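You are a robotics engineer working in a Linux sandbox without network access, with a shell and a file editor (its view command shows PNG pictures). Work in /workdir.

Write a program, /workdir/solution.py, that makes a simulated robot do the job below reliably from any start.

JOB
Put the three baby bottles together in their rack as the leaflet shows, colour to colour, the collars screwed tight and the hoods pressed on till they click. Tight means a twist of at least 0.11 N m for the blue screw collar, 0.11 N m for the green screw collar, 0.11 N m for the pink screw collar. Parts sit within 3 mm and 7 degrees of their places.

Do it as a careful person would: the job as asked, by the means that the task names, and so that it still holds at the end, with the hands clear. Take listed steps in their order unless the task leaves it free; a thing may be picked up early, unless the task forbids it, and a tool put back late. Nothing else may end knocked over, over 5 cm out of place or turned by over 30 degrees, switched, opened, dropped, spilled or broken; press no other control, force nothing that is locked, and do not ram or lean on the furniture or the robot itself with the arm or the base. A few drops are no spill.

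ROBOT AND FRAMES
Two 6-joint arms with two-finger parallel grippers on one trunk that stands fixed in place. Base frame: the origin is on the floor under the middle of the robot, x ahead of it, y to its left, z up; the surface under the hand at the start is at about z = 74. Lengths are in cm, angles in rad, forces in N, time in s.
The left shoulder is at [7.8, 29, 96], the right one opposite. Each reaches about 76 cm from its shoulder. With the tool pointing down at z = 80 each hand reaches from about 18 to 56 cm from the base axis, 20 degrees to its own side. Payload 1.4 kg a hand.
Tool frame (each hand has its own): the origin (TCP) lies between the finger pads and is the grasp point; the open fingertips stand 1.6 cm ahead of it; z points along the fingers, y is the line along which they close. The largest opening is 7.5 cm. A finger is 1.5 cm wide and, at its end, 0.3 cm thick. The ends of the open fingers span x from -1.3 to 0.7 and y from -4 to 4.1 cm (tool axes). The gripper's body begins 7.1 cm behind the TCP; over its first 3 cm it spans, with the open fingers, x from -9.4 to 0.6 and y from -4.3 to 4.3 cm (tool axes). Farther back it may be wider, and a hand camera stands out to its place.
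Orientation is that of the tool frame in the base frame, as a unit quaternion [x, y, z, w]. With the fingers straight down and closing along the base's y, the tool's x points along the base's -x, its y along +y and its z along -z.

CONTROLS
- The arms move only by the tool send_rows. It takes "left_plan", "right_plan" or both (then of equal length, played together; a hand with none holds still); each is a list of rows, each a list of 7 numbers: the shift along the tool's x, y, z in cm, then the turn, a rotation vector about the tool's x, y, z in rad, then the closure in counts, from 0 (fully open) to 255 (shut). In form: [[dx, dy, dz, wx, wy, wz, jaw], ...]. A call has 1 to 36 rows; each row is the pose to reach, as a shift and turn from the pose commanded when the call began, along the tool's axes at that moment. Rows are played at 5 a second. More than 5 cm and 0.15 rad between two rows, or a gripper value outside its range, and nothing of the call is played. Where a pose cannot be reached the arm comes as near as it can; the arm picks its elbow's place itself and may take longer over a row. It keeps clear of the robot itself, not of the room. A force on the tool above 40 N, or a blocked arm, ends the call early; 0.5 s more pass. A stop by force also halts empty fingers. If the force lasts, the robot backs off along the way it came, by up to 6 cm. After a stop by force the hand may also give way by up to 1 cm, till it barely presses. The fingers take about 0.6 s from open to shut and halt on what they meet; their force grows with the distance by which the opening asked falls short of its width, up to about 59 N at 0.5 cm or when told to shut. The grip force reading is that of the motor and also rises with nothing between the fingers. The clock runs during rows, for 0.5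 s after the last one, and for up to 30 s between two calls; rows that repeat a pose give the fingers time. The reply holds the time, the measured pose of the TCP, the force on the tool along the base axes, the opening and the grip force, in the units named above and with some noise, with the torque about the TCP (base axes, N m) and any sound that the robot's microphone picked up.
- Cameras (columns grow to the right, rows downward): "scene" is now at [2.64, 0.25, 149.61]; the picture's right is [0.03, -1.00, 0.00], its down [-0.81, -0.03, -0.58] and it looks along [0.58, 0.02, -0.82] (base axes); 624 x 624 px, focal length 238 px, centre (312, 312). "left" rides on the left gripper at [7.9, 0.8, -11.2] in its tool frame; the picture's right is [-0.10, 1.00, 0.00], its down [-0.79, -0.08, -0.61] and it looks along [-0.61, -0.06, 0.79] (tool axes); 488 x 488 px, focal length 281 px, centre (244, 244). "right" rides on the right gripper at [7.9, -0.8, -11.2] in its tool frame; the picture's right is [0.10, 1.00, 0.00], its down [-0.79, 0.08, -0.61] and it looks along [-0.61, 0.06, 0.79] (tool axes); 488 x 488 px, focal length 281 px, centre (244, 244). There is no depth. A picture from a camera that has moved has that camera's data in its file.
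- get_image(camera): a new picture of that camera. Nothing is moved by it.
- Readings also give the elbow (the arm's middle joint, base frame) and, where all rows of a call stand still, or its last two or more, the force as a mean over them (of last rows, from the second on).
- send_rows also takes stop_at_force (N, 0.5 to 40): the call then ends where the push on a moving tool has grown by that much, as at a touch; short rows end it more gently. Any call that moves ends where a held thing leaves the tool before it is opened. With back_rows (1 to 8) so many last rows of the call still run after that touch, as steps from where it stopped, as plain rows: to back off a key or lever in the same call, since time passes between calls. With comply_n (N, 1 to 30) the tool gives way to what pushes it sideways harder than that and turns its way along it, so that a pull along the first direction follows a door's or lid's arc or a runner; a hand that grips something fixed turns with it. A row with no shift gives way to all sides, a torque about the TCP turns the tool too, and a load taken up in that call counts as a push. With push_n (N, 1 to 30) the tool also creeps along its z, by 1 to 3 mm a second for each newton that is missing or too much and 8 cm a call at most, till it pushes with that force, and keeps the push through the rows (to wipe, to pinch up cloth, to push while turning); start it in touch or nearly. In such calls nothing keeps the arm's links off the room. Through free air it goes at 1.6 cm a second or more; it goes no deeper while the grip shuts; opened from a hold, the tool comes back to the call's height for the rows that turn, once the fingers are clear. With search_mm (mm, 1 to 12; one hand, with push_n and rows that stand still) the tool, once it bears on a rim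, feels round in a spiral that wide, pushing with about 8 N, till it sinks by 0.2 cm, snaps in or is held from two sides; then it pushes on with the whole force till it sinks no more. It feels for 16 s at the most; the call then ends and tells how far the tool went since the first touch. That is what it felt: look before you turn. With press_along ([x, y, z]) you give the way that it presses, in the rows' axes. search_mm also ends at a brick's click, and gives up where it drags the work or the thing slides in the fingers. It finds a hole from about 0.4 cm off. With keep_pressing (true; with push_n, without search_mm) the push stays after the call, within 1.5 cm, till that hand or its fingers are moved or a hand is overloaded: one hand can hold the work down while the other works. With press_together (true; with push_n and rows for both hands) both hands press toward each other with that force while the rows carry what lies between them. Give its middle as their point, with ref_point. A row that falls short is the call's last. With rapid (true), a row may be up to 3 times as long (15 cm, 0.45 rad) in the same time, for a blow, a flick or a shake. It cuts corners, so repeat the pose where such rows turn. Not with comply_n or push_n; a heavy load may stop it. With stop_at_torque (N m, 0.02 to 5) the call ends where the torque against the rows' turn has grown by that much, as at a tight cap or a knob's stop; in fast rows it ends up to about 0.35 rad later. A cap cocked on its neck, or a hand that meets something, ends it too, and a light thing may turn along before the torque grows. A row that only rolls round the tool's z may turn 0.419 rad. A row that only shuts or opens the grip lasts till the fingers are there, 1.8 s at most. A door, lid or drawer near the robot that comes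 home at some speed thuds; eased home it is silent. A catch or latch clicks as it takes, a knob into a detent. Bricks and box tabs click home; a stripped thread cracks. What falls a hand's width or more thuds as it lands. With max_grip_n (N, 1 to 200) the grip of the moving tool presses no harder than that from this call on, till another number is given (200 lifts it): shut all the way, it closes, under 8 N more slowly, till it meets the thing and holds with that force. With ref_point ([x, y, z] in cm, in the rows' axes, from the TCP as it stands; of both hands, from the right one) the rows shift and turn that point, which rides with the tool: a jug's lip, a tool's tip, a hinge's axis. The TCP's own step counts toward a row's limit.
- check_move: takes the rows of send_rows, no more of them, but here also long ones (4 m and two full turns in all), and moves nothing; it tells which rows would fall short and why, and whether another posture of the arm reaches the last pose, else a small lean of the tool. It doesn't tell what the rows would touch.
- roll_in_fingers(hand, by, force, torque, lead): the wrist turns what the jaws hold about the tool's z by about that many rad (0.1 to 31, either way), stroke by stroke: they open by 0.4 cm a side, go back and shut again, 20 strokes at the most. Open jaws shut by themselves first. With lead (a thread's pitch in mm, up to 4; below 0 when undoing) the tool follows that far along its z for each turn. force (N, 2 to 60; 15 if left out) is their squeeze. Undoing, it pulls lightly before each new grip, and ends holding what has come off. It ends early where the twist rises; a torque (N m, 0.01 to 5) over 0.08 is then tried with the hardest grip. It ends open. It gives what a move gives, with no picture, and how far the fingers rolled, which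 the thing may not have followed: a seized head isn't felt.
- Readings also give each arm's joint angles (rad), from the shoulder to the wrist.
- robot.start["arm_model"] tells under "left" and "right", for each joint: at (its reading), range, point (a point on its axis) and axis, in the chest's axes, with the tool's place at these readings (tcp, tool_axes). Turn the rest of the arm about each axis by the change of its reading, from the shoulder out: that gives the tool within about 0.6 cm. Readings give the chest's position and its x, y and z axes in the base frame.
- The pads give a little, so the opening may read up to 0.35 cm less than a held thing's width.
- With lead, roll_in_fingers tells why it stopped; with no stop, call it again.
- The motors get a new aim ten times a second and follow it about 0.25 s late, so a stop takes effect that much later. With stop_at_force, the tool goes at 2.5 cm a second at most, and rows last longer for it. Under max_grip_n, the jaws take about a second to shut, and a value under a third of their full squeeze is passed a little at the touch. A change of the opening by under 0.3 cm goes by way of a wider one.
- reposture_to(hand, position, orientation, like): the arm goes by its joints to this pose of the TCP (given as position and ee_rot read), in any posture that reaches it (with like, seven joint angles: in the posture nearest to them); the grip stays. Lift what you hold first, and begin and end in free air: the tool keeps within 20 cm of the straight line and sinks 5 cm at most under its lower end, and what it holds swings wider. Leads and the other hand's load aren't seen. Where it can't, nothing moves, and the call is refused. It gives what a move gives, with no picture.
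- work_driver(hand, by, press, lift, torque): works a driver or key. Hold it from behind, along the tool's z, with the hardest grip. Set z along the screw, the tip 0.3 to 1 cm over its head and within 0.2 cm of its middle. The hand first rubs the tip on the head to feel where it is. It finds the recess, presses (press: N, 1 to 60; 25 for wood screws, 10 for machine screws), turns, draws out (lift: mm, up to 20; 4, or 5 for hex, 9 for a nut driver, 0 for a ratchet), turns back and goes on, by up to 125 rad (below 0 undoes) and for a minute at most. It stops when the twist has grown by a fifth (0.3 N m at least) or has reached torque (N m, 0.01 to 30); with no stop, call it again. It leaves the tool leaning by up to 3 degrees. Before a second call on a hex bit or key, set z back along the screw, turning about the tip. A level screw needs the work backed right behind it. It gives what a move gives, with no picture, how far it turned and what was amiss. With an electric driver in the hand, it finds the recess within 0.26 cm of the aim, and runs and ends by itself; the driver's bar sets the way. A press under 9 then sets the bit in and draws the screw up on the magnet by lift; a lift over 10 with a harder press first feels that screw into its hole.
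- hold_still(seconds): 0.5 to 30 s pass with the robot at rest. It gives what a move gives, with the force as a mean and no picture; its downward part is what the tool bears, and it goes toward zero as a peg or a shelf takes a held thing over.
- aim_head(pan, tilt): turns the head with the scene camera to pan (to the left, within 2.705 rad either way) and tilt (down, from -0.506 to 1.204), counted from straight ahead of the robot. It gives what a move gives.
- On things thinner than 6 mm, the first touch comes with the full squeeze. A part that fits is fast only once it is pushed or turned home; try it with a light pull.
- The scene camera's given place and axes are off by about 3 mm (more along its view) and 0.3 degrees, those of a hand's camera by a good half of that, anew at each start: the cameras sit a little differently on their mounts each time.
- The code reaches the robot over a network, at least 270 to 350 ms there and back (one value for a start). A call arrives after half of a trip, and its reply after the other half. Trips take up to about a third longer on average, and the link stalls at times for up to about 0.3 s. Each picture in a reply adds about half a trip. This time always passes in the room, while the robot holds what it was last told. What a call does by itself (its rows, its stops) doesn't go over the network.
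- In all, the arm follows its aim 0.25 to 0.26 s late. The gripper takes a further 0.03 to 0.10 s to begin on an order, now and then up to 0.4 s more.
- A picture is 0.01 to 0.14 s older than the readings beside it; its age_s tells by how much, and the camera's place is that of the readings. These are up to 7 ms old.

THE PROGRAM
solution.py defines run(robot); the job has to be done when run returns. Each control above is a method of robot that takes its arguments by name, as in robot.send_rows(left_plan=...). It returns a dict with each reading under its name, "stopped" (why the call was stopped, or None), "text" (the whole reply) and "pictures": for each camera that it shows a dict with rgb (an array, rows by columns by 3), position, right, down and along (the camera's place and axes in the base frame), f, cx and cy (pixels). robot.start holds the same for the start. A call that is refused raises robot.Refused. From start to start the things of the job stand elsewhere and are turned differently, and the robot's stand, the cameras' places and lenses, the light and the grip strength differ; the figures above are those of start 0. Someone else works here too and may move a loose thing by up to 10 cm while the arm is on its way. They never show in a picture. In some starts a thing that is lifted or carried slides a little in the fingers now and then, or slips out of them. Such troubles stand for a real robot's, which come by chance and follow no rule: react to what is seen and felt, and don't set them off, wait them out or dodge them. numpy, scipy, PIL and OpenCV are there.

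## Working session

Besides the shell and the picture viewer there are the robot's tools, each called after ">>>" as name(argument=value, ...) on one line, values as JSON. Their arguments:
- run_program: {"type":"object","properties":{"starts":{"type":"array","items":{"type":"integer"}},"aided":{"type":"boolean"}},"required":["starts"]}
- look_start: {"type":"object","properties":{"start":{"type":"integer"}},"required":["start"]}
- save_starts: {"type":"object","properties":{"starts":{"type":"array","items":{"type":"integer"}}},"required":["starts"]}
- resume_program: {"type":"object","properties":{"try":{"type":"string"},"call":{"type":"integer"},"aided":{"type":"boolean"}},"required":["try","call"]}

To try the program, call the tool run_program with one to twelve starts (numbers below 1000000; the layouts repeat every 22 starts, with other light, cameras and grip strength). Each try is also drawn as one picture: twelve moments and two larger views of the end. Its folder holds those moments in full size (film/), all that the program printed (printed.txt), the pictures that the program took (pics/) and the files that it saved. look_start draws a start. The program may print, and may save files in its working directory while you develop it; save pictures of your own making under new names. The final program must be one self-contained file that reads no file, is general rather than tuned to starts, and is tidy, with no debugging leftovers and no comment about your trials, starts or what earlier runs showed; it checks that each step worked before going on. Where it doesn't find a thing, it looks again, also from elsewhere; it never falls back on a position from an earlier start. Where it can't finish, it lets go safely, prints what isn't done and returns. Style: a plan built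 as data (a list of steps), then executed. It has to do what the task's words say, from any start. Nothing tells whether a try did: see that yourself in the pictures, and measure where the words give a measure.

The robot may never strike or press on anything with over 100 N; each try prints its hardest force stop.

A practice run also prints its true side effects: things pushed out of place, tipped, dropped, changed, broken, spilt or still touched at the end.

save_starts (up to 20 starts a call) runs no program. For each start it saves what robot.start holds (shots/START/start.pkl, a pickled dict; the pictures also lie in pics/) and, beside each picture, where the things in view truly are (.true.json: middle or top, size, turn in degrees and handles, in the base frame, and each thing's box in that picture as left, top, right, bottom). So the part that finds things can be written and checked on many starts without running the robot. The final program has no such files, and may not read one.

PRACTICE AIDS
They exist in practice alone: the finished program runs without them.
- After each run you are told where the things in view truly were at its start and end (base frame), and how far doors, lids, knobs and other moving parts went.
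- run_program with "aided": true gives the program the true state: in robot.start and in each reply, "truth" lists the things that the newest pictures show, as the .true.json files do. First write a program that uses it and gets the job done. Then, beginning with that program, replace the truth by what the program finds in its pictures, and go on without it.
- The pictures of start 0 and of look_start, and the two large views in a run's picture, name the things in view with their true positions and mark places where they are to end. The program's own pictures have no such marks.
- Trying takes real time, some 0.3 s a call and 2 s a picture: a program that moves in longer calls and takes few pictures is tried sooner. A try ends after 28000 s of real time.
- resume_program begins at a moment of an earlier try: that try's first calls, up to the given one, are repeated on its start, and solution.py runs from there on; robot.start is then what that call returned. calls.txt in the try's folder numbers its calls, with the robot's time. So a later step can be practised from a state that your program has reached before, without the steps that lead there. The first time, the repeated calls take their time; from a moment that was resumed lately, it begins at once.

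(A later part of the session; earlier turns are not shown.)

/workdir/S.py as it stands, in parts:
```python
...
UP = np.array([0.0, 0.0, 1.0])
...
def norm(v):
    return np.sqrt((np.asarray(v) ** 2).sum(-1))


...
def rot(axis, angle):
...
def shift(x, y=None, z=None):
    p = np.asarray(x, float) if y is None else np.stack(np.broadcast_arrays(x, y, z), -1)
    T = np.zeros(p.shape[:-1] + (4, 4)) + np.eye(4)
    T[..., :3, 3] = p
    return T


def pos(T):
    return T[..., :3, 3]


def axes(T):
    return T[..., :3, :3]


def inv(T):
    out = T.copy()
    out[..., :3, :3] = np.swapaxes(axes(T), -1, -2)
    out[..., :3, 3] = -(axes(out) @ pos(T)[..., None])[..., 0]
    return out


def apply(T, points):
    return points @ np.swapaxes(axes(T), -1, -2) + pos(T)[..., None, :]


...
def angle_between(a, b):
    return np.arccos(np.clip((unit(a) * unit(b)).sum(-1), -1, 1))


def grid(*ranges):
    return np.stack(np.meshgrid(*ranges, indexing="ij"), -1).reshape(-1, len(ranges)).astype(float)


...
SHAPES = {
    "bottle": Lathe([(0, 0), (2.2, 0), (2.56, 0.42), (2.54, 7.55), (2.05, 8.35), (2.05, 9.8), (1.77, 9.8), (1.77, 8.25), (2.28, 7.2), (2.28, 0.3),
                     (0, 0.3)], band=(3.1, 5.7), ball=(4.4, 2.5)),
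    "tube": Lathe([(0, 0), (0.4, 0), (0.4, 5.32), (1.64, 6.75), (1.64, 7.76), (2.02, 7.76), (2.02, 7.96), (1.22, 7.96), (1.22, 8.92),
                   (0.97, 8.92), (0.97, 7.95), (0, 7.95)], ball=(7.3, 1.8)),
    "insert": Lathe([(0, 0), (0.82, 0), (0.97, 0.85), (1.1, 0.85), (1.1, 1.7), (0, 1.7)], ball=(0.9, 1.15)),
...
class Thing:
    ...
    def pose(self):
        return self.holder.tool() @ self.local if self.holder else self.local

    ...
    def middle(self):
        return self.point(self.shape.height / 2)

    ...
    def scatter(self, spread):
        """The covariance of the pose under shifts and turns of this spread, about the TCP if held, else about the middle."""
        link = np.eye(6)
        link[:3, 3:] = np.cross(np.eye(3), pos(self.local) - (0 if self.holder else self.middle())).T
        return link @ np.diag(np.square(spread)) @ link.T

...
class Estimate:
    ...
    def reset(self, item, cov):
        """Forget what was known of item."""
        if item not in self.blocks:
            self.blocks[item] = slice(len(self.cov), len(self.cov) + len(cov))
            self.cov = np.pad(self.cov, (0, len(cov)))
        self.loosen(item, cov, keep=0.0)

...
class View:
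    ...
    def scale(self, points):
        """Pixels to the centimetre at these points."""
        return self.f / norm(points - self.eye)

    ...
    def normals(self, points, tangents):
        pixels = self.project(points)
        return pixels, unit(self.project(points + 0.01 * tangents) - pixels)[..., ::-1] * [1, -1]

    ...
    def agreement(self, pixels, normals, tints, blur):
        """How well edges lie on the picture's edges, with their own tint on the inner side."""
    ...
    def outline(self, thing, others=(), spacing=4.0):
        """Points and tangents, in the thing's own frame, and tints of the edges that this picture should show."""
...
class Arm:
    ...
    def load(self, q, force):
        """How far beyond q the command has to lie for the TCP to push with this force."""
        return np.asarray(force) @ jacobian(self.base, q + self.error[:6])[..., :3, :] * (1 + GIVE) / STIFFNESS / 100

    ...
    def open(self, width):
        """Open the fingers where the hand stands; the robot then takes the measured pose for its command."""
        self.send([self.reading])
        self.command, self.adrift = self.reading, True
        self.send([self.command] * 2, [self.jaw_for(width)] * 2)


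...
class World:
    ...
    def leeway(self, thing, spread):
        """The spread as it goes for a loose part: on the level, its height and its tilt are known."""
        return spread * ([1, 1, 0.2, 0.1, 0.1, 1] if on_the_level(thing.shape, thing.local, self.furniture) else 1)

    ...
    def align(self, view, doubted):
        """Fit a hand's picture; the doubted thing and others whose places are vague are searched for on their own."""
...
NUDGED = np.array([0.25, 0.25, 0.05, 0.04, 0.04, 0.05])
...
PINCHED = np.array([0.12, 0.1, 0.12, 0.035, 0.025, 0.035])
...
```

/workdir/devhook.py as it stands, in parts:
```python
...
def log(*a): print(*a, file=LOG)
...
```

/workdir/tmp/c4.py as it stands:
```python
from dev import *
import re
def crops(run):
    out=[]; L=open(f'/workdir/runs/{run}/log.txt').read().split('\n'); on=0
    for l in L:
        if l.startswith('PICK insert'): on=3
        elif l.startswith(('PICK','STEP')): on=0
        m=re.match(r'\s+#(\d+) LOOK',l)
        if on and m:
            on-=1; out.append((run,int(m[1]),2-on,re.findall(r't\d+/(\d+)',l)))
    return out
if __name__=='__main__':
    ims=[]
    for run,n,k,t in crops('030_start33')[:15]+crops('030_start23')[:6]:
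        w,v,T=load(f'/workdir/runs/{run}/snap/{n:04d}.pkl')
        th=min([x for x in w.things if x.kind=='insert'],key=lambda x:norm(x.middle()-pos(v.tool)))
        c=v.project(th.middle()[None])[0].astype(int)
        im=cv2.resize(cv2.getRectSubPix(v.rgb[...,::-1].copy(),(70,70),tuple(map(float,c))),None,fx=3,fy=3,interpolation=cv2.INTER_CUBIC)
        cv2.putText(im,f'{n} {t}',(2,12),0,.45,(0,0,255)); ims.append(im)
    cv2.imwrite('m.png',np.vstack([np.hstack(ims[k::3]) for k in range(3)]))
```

View /workdir/tmp/m.png

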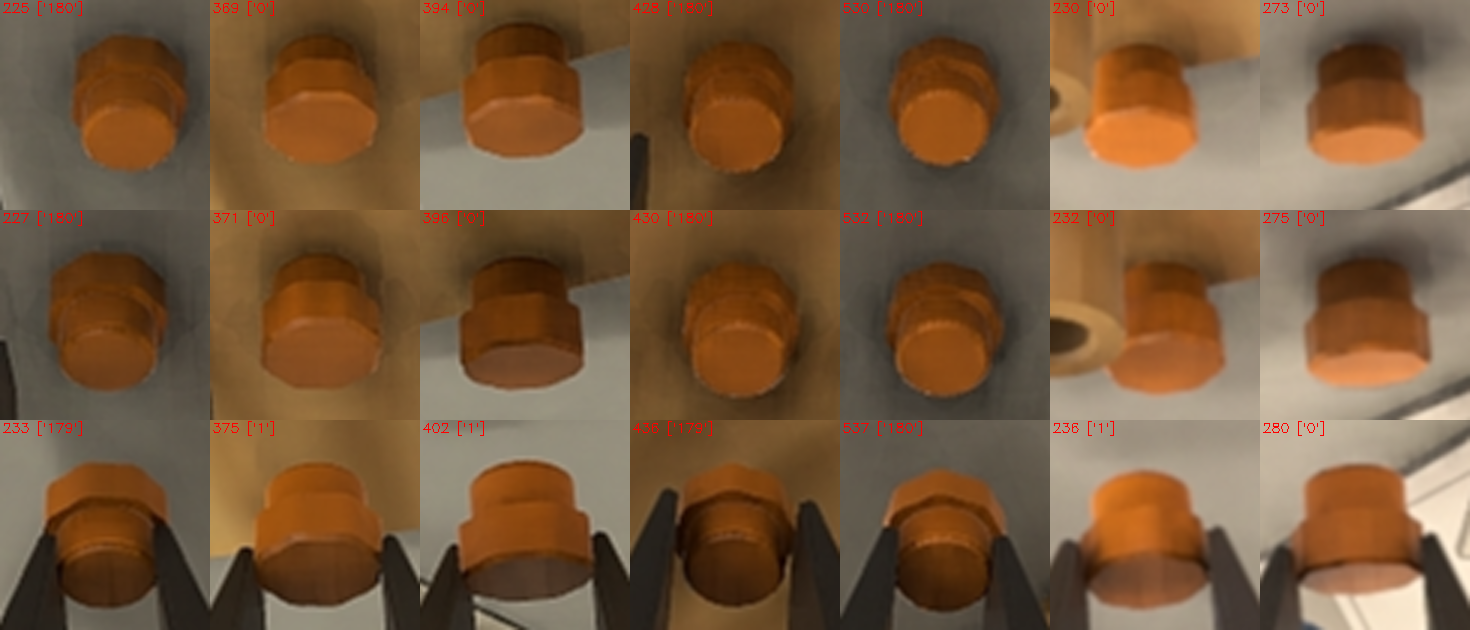

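```bash
cd /workdir/tmp; cat > c5.py <<'EOF'
from c4 import *
def flipped(th): return th.local@shift(th.shape.middle)@rot(0,np.pi)@shift(-th.shape.middle)
def sharp(v,th,others,blur):
    pts,tan,tints=v.outline(th,others,2.0); P=th.pose()
    px,nr=v.normals(apply(P,pts),tan@axes(P).T)
    sl=grid(*[np.arange(-8,9)]*2)*0.03*v.scale(th.middle())
    return v.agreement(px+sl[:,None],nr,tints,blur).mean(1).max()
for run in sys.argv[1:]:
  for run,n,k,t in crops(run)[:21]:
    res=[]
    for fl in (0,1):
        w,v,T=load(f'/workdir/runs/{run}/snap/{n:04d}.pkl')
        th=min([x for x in w.things if x.kind=='insert'],key=lambda x:norm(x.middle()-pos(v.tool)))
        if fl: th.local=flipped(th)
        w.estimate.reset(th,th.scatter(PINCHED if th.holder else w.leeway(th,NUDGED)))
        fit=w.align(v,th)
        res.append([fit.support[th],sharp(v,th,fit.things,.7),sharp(v,th,fit.things,1.3)])
    res=np.array(res); print(run[-2:],n,k,t,res[0],res[1],'diff',res[1]-res[0])
EOF
python3 c5.py 030_start33 030_start23 > a.txt & python3 c5.py 030_start25 030_start28 030_start31 030_start36 > b.txt; wait; cat a.txt b.txt | head -90
```

```text
33 225 0 ['180'] [0.55 0.65 0.71] [0.93 0.83 0.81] diff [0.39 0.17 0.09]
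33 227 1 ['180'] [0.56 0.6  0.64] [0.86 0.78 0.78] diff [0.3  0.18 0.15]
33 233 2 ['179'] [0.56 0.53 0.54] [0.82 0.72 0.7 ] diff [0.27 0.19 0.16]
33 369 0 ['0'] [0.96 0.82 0.74] [0.53 0.44 0.46] diff [-0.43 -0.38 -0.29]
33 371 1 ['0'] [0.95 0.85 0.75] [0.5  0.43 0.46] diff [-0.45 -0.41 -0.29]
33 375 2 ['1'] [0.97 0.76 0.69] [0.43 0.38 0.4 ] diff [-0.54 -0.39 -0.29]
33 394 0 ['0'] [0.95 0.81 0.73] [0.46 0.51 0.52] diff [-0.49 -0.31 -0.21]
33 396 1 ['0'] [0.92 0.74 0.68] [0.45 0.43 0.43] diff [-0.47 -0.31 -0.25]
33 402 2 ['1'] [0.97 0.72 0.66] [0.45 0.38 0.38] diff [-0.52 -0.34 -0.28]
33 428 0 ['180'] [0.68 0.68 0.63] [0.86 0.55 0.51] diff [ 0.18 -0.12 -0.12]
33 430 1 ['180'] [0.74 0.64 0.63] [0.79 0.57 0.54] diff [ 0.05 -0.07 -0.09]
33 436 2 ['179'] [0.6  0.6  0.64] [0.89 0.76 0.75] diff [0.29 0.16 0.11]
33 530 0 ['180'] [0.65 0.81 0.86] [0.82 0.8  0.8 ] diff [ 0.16 -0.01 -0.06]
33 532 1 ['180'] [0.64 0.8  0.83] [0.9  0.83 0.83] diff [ 0.26  0.04 -0.  ]
33 537 2 ['180'] [0.55 0.66 0.68] [0.86 0.68 0.7 ] diff [0.32 0.03 0.03]
33 623 0 ['180'] [0.63 0.81 0.85] [0.9 0.8 0.8] diff [ 0.27 -0.01 -0.04]
33 625 1 ['180'] [0.66 0.77 0.79] [0.91 0.79 0.8 ] diff [0.25 0.02 0.01]
33 631 2 ['180'] [0.58 0.59 0.62] [0.82 0.62 0.62] diff [0.25 0.03 0.01]
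33 802 0 ['180'] [0.63 0.84 0.87] [0.83 0.83 0.82] diff [ 0.19 -0.   -0.05]
33 804 1 ['180'] [0.67 0.79 0.82] [0.92 0.83 0.83] diff [0.25 0.04 0.  ]
33 810 2 ['180'] [0.52 0.55 0.58] [0.81 0.57 0.57] diff [ 0.3   0.02 -0.01]
23 230 0 ['0'] [0.96 0.82 0.78] [0.3  0.47 0.52] diff [-0.65 -0.34 -0.26]
23 232 1 ['0'] [0.98 0.81 0.77] [0.32 0.53 0.55] diff [-0.66 -0.29 -0.22]
23 236 2 ['1'] [0.85 0.62 0.63] [0.32 0.4  0.39] diff [-0.53 -0.22 -0.24]
23 273 0 ['0'] [0.88 0.76 0.74] [0.54 0.54 0.51] diff [-0.33 -0.22 -0.23]
23 275 1 ['0'] [0.87 0.76 0.73] [0.33 0.52 0.5 ] diff [-0.54 -0.24 -0.23]
23 280 2 ['0'] [0.94 0.62 0.6 ] [0.38 0.4  0.38] diff [-0.57 -0.22 -0.22]
23 307 0 ['0'] [0.93 0.8  0.82] [0.51 0.54 0.54] diff [-0.42 -0.26 -0.28]
23 309 1 ['0'] [0.89 0.76 0.78] [0.39 0.46 0.48] diff [-0.5 -0.3 -0.3]
23 315 2 ['1'] [0.92 0.68 0.68] [0.33 0.45 0.44] diff [-0.6  -0.23 -0.24]
25 392 0 [] [0.04 0.01 0.  ] [0.   0.01 0.01] diff [-0.04  0.    0.  ]
25 401 0 ['0'] [0.96 0.93 0.91] [0.47 0.54 0.56] diff [-0.49 -0.39 -0.35]
25 403 1 ['0'] [0.93 0.86 0.84] [0.44 0.49 0.52] diff [-0.5  -0.38 -0.32]
25 407 2 ['0'] [0.95 0.76 0.74] [0.5  0.4  0.42] diff [-0.45 -0.36 -0.33]
25 426 0 ['0'] [1.   0.86 0.79] [0.57 0.46 0.49] diff [-0.43 -0.4  -0.3 ]
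25 428 1 ['0'] [0.98 0.76 0.69] [0.5  0.44 0.44] diff [-0.48 -0.32 -0.25]
25 434 2 ['0'] [0.96 0.73 0.67] [0.49 0.37 0.39] diff [-0.47 -0.35 -0.28]
25 451 0 ['0'] [0.88 0.91 0.95] [0.42 0.65 0.67] diff [-0.46 -0.26 -0.29]
25 453 1 ['0'] [0.89 0.88 0.92] [0.4  0.62 0.63] diff [-0.49 -0.26 -0.28]
25 457 2 ['0'] [0.88 0.78 0.82] [0.37 0.48 0.51] diff [-0.51 -0.3  -0.31]
28 463 0 ['0'] [0.86 0.83 0.8 ] [0.54 0.5  0.49] diff [-0.31 -0.33 -0.31]
28 465 1 ['0'] [0.87 0.9  0.84] [0.5  0.55 0.55] diff [-0.37 -0.35 -0.3 ]
28 469 2 ['1'] [0.93 0.8  0.77] [0.38 0.46 0.48] diff [-0.55 -0.34 -0.29]
28 487 0 ['0'] [0.83 0.81 0.83] [0.39 0.63 0.63] diff [-0.43 -0.18 -0.2 ]
28 489 1 ['0'] [0.81 0.77 0.77] [0.38 0.59 0.59] diff [-0.44 -0.17 -0.18]
28 494 2 ['0'] [0.95 0.71 0.73] [0.36 0.48 0.5 ] diff [-0.59 -0.23 -0.23]
31 224 0 ['0'] [0.95 0.83 0.82] [0.47 0.52 0.53] diff [-0.48 -0.31 -0.29]
31 226 1 ['0'] [0.88 0.79 0.78] [0.44 0.51 0.5 ] diff [-0.43 -0.28 -0.28]
31 230 2 ['0'] [0.92 0.72 0.7 ] [0.38 0.42 0.43] diff [-0.55 -0.3  -0.27]
31 254 0 ['0'] [0.91 0.88 0.83] [0.47 0.51 0.51] diff [-0.44 -0.37 -0.32]
31 256 1 ['0'] [0.94 0.86 0.81] [0.38 0.51 0.55] diff [-0.55 -0.34 -0.26]
31 262 2 ['0'] [0.91 0.78 0.73] [0.42 0.43 0.46] diff [-0.48 -0.35 -0.27]
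31 279 0 ['0'] [0.88 0.9  0.85] [0.53 0.54 0.53] diff [-0.35 -0.37 -0.32]
31 281 1 ['0'] [0.84 0.87 0.85] [0.55 0.57 0.57] diff [-0.29 -0.3  -0.28]
31 286 2 ['1'] [0.9  0.82 0.79] [0.49 0.47 0.48] diff [-0.41 -0.35 -0.3 ]
36 305 0 ['0'] [0.92 0.94 0.95] [0.38 0.59 0.58] diff [-0.55 -0.35 -0.37]
36 307 1 ['0'] [0.93 0.91 0.91] [0.36 0.51 0.54] diff [-0.57 -0.39 -0.38]
36 312 2 ['0'] [0.91 0.77 0.77] [0.36 0.4  0.43] diff [-0.54 -0.37 -0.34]
36 367 0 ['0'] [0.95 0.88 0.83] [0.35 0.5  0.52] diff [-0.6  -0.39 -0.31]
36 369 1 ['0'] [0.82 0.86 0.82] [0.65 0.47 0.49] diff [-0.17 -0.38 -0.33]
36 375 2 ['0'] [0.95 0.77 0.73] [0.44 0.4  0.42] diff [-0.51 -0.37 -0.31]
36 414 0 ['0'] [0.89 0.74 0.74] [0.44 0.48 0.49] diff [-0.46 -0.25 -0.26]
36 416 1 ['0'] [0.94 0.66 0.66] [0.49 0.38 0.38] diff [-0.45 -0.29 -0.29]
36 420 2 ['0'] [0.95 0.67 0.68] [0.35 0.36 0.38] diff [-0.61 -0.31 -0.3 ]
```

```bash
cd /workdir/tmp; cat > c6.py <<'EOF'
from dev import *
for s in range(22):
    w,found,T=pickle.load(open(f'/workdir/data/world{s}.pkl','rb')); out=[]
    for t in found:
        P=apply(inv(w.rack.local)@t.local,SHAPES[t.kind].rims); tilt=np.degrees(angle_between(t.local[:3,2],UP))
        ball=pos(inv(w.rack.local)@t.local@shift(0,0,SHAPES[t.kind].ball[0]))
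        if ball[0]<-17.3 : out.append(f'{t.kind} ball{ball.round(1)} t{tilt:.0f} head{np.degrees(np.arctan2(t.local[1,2],t.local[0,2])):.0f}')
    print(s,np.round(pos(w.rack.local)[:2],1),f'yaw{np.degrees(np.arctan2(w.rack.local[1,0],w.rack.local[0,0])):.1f}',*out,sep=' | ')
EOF
python3 c6.py | cut -c1-260; cat spont.py | head -30
```

```text
0 | [51.  -2.3] | yaw-0.1
1 | [ 51. -12.] | yaw0.4 | teat ball[-17.3  -9.4   1.2] t0 head0 | teat ball[-18.2   0.5   1.2] t0 head0
2 | [51.5 -2.2] | yaw-0.0 | hood ball[-19.8 -40.4   2.9] t4 head-139 | bottle ball[-17.9  30.5   5.2] t2 head152 | teat ball[-18.5   0.9   1.2] t0 head0 | tube ball[-18.6  39.4   2.1] t83 head-171
3 | [46.1 -6.5] | yaw-0.5 | teat ball[-19.2 -24.2   1.7] t15 head176
4 | [46.7  2.6] | yaw-0.0 | insert ball[-17.8   5.5   0.9] t0 head0 | bottle ball[-17.6  37.9   5.2] t0 head0 | tube ball[-19.4  23.4   1.9] t85 head169
5 | [51.7 -7. ] | yaw0.0 | insert ball[-20.1  23.8   0.9] t2 head90 | teat ball[-18.2 -44.6   1.6] t11 head-124 | teat ball[-19.6 -30.3   1.4] t5 head-174
6 | [41.  -2.6] | yaw-0.1 | insert ball[-19.7  37.9   1. ] t8 head-131 | tube ball[-21.2  25.3   2. ] t85 head-132
7 | [51.4 -1.6] | yaw-0.0 | hood ball[-20.  -37.1   2.5] t6 head-47 | insert ball[-19.8   0.7   0.9] t2 head-120
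8 | [51.  8.] | yaw0.4 | collar ball[-19.5 -26.    1.8] t10 head-160 | tube ball[-20.8  25.4   1.9] t80 head-92
9 | [ 51.7 -16.9] | yaw-0.4 | collar ball[-18.8  -6.6   1.2] t0 head0 | collar ball[-18.1 -15.1   1.2] t0 head0
10 | [41.2 -2.1] | yaw0.0 | tube ball[-18.2  22.7   2.5] t81 head-162
11 | [ 46.  -12.2] | yaw-0.4 | hood ball[-19.  -40.    2.8] t8 head-147 | insert ball[-17.6  47.7   0.8] t180 head-1
12 | [ 51.4 -17.1] | yaw-0.0 | hood ball[-18.5  -9.2   2.3] t2 head69 | insert ball[-17.7  15.2   0.9] t1 head136 | teat ball[-18.4 -41.4   1.7] t14 head-170
13 | [50.4 -1.6] | yaw0.0 | collar ball[-19.7 -15.5   1.2] t0 head0 | insert ball[-19.9  14.8   0.9] t1 head107
14 | [45.6 -7.6] | yaw-0.1 | collar ball[-17.6 -44.5   1.7] t7 head-110
15 | [51.4 -6.7] | yaw0.0 | tube ball[-20.3  29.6   1.9] t85 head-114
16 | [45.8  2.9] | yaw0.4 | hood ball[-17.9 -45.1   2.8] t6 head-91 | hood ball[-18.7 -36.8   2.9] t5 head174 | insert ball[-21.6  22.9   0.9] t0 head0
17 | [46.3 -6.4] | yaw-0.0 | hood ball[-21.  -38.5   2.4] t5 head-47 | bottle ball[-18.2  33.7   5.2] t0 head0 | tube ball[-19.    3.7   1.9] t79 head23
18 | [51.2  3.2] | yaw0.4 | collar ball[-19.2 -30.6   1.9] t4 head-168 | insert ball[-18.2   2.3   0.9] t0 head0
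19 | [51.4  2.6] | yaw0.4 | hood ball[-18.8  -4.8   2.2] t0 head0 | tube ball[-19.3  37.4   1.9] t84 head-129
20 | [51.6  2.5] | yaw0.0 | teat ball[-18.1  -7.5   1.2] t0 head0 | teat ball[-19.1 -43.9   1.6] t11 head-157 | tube ball[-17.4  17.    1.9] t84 head-115
21 | [45.5 -7.2] | yaw-0.4
from dev import *
for run in sys.argv[1:]:
    print('==',run); known={}
    for f in sorted(glob.glob(f'/workdir/runs/{run}/snap/*.pkl')):
        n=int(f[-8:-4]); w, arm, p, truth = restore(f)
        if not truth or not w.furniture: continue
        for t in truth:
            c=np.array(t['centre']); L=known.setdefault(t['name'],[])
            r=abs(c-pos(w.rack.local))
            if r[0]<1.5 and r[1]<11: continue
            d=[norm(c-o[0]) for o in L]
            if d and min(d)<.05: L[int(np.argmin(d))][2]=n; continue
            hand=min(norm(pos(a.tool())-c) for a in w.arms)
            if d and hand>7 and (min(d)<3 or len(L)>=(1 if t['name'].split()[0] in COLOURS else 3)):
                o=L[int(np.argmin(d))]
                print(n,t['name'],o[0],o[1],'(last',o[2],') ->',c,t['yaw'],'t',t['tilt'],f'hand {hand:.0f}', *[str(a.held) for a in w.arms if a.held])
            L.append([c,t['yaw'],n])
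```

```bash
cd /workdir/tmp; cat > dips.py <<'EOF'
import sys,re,glob,collections
out=collections.defaultdict(list)
for run in sys.argv[1:]:
  for d in sorted(glob.glob(f'/workdir/runs/{run}*')):
    cur=[]
    for l in open(d+'/log.txt'):
        m=re.match(r'\s+sits (\w+) (.*?) \[(.*?)\] t([\d.]+) ([\d.]+)',l)
        if m: cur.append(float(m[3].split()[2]))
        m=re.match(r'\s+ENTER (.*) (\w+)',l)
        if m: out[m[1].split()[-1]].append(d[-2:]+':'+','.join(f'{z:.1f}' for z in cur)+('' if m[2]=='True' else 'X')); cur=[]
for k,v in out.items(): print(k,' '.join(v))
EOF
python3 dips.py 030_start2 030_start31 030_start36 | cut -c1-700; grep -E "LOOK" ../runs/030_start23/log.txt | awk '{n=substr($1,2)+0; if(n>765&&n<830)print}' | sed -E 's/dw \[[^]]*\]//; s/  +/ /g' | cut -c1-200; grep -E "collar" ../runs/030_start23/log.txt | grep LOOK | grep green | tail -3 | sed -E 's/dw \[[^]]*\]//; s/  +/ /g' | cut -c1-200
```

```text
bottle 23:1.4,1.2 23:1.5,1.9,1.1 23:1.2 25:1.2 25:1.6,1.6,0.7 25:1.2 28:1.4,1.5,1.5,1.4,1.6,1.0 28:0.9 28:1.6,1.5,1.4,1.2 31:1.7,1.5,1.9,1.1 31:1.6,1.2 31:1.1 36:0.8 36:1.5,1.5,0.9 36:2.0,1.4,1.4,1.6,0.9
tube 23:1.6 23:1.3 23:1.4 25:1.1 25:5.5,5.6,5.5,5.5,5.4,5.4,5.4,5.2,5.2,5.2X 25:1.4 25:1.5 28:1.2 28:1.3 31:1.1 31:1.4 31:1.2 36:1.9 36:1.0 36:1.4
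insert 23:1.3,1.1,0.2 23:0.5,0.2 23:0.2 25:0.2 25:0.2 25:-0.1 28:0.2 28:0.1 31:0.2 31:0.1 31:0.1 36:0.8,0.8,0.6,0.8,0.2 36:0.6,0.9,0.1 36:0.8,1.0,0.1
teat 23:1.7,0.3 23:1.0,1.1,1.8,0.1 23:0.4 25:0.2 25:0.7,0.1 25:0.3 28:0.1 28:0.3 31:0.1 31:0.1 31:0.4 36:0.2 36:0.3 36:1.5,0.7,0.4
collar 23:0.1 23:0.8,0.1 23:1.0,0.1 25:0.2 25:0.1 25:0.8,0.9,0.7,0.1 28:0.1 28:0.2 31:0.9,0.8,1.8,1.7,0.8,-0.0 31:0.1 31:0.1 36:1.8,0.1 36:1.7,0.4,0.1 36:0.6,0.1
hood 23:1.3 23:0.3 23:1.1,0.4,1.1,0.4,1.1,0.4,1.1,0.5,0.5,1.2X 23:0.8,1.6,1.6,0.8,1.6,1.6,1.6,0.8,1.6,1.6X 23:0.2 23: 25:0.8,0.4 25:0.1 25:0.2 28: 28:0.6,0.3 31: 31:0.2 31:0.2 36:0.1 36:0.2 36:0.2
 #768 LOOK q=0.98 n=166 r dp [ 0.03 0.08 -0.01] green hood:[ 0.02 -0.07 0.03]/1d s0.94n111 ERR [ 0.21 -0.37 0.06] t1/0
 #770 LOOK q=0.79 n=781 r dp [-0.28 0.02 0.22] green hood:[-0. 0. -0.]/0d s0.88n113 ERR [-0.24 -0.23 0.18] t1/1
 #772 LOOK q=0.79 n=998 r dp [-0.08 -0.17 -0.07] green hood:[-0. -0. 0.]/0d s0.93n112 ERR [-0.27 -0.33 0.14] t0/2
 #780 LOOK q=0.78 n=1006 r dp [-0.05 -0. -0.01] green hood:[ 0.01 -0.01 -0.01]/0d s0.91n112 ERR [-0.28 -0.34 0.05] t1/3
 #784 LOOK q=0.77 n=925 r dp [-0.11 -0.07 0.08] green hood:[0.42 0.13 0.26]/10d s0.85n87 ERR [ 0.06 -0.26 0.09] t10/0
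 #787 LOOK q=0.79 n=958 r dp [-0.02 0.07 0.06] green hood:[-0.01 -0.02 0.03]/1d s0.83n78 ERR [ 0.03 -0.29 0.11] t11/0
 #789 LOOK q=0.76 n=1087 r dp [ 0.01 -0.04 -0.05] green hood:[ 0. -0. -0.08]/1d s0.61n94 ERR [ 0.06 -0.28 0.04] t10/0
 #795 LOOK q=0.77 n=1057 r dp [-0.1 -0.02 0.06] green hood:[ 0.01 -0.14 -0.02]/0d s0.76n113 ERR [-0.07 -0.28 0.03] t10/1
 #797 LOOK q=0.81 n=1035 r dp [-0.09 -0.09 0.05] green hood:[ 0.01 -0.01 -0.02]/0d s0.78n116 ERR [-0.08 -0.25 0.07] t1/10
 #799 LOOK q=0.77 n=1076 r dp [ 0.07 -0.01 0.02] green hood:[ 0.02 -0. -0.01]/0d s0.72n116 ERR [-0.09 -0.37 0.03] t0/9
 #802 LOOK q=0.69 n=1071 r dp [-0.05 0.02 -0.01] green hood:[ 0.01 -0. -0.01]/0d s0.70n117 ERR [-0.06 -0.31 0.02] t0/9
 #805 LOOK q=0.78 n=1075 r dp [ 0.01 -0.02 -0. ] green hood:[ 0.01 0. -0. ]/0d s0.72n116 ERR [-0.08 -0.3 -0.02] t1/9
 #809 LOOK q=0.79 n=1051 r dp [-0.01 -0.01 -0.03] green hood:[ 0.01 -0.01 -0.01]/0d s0.77n115 ERR [-0.04 -0.33 -0.02] t1/10
 #813 LOOK q=0.78 n=1090 r dp [-0.01 -0.01 0.03] green hood:[ 0. -0. -0.01]/0d s0.72n116 ERR [-0.13 -0.32 -0.01] t1/10
 #818 LOOK q=0.78 n=1082 r dp [-0.03 -0.01 -0.01] green hood:[ 0. -0.01 -0. ]/0d s0.73n117 ERR [-0.12 -0.33 -0.03] t1/10
 #825 LOOK q=0.77 n=1062 r dp [ 0.03 -0.01 0.02] green hood:[ 0.01 -0.01 -0.01]/0d s0.76n118 ERR [-0.15 -0.31 -0. ] t1/10
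 #636 LOOK q=0.65 n=740 r dp [-0.01 -0. 0. ] green collar:[ 0.03 0. -0.1 ]/0d s0.87n191 ERR [-0.08 -0.25 -0.05] t0/0
 #645 LOOK q=0.65 n=744 r dp [-0. -0.02 -0.02] green collar:[-0.04 -0. -0.01]/0d s0.74n196 ERR [-0.02 -0.36 0.03] t0/0
 #654 LOOK q=0.71 n=738 r dp [-0.03 -0.01 -0. ] green collar:[-0.05 0. -0.04]/0d s0.89n198 ERR [-0.07 -0.36 -0.01] t0/0
```

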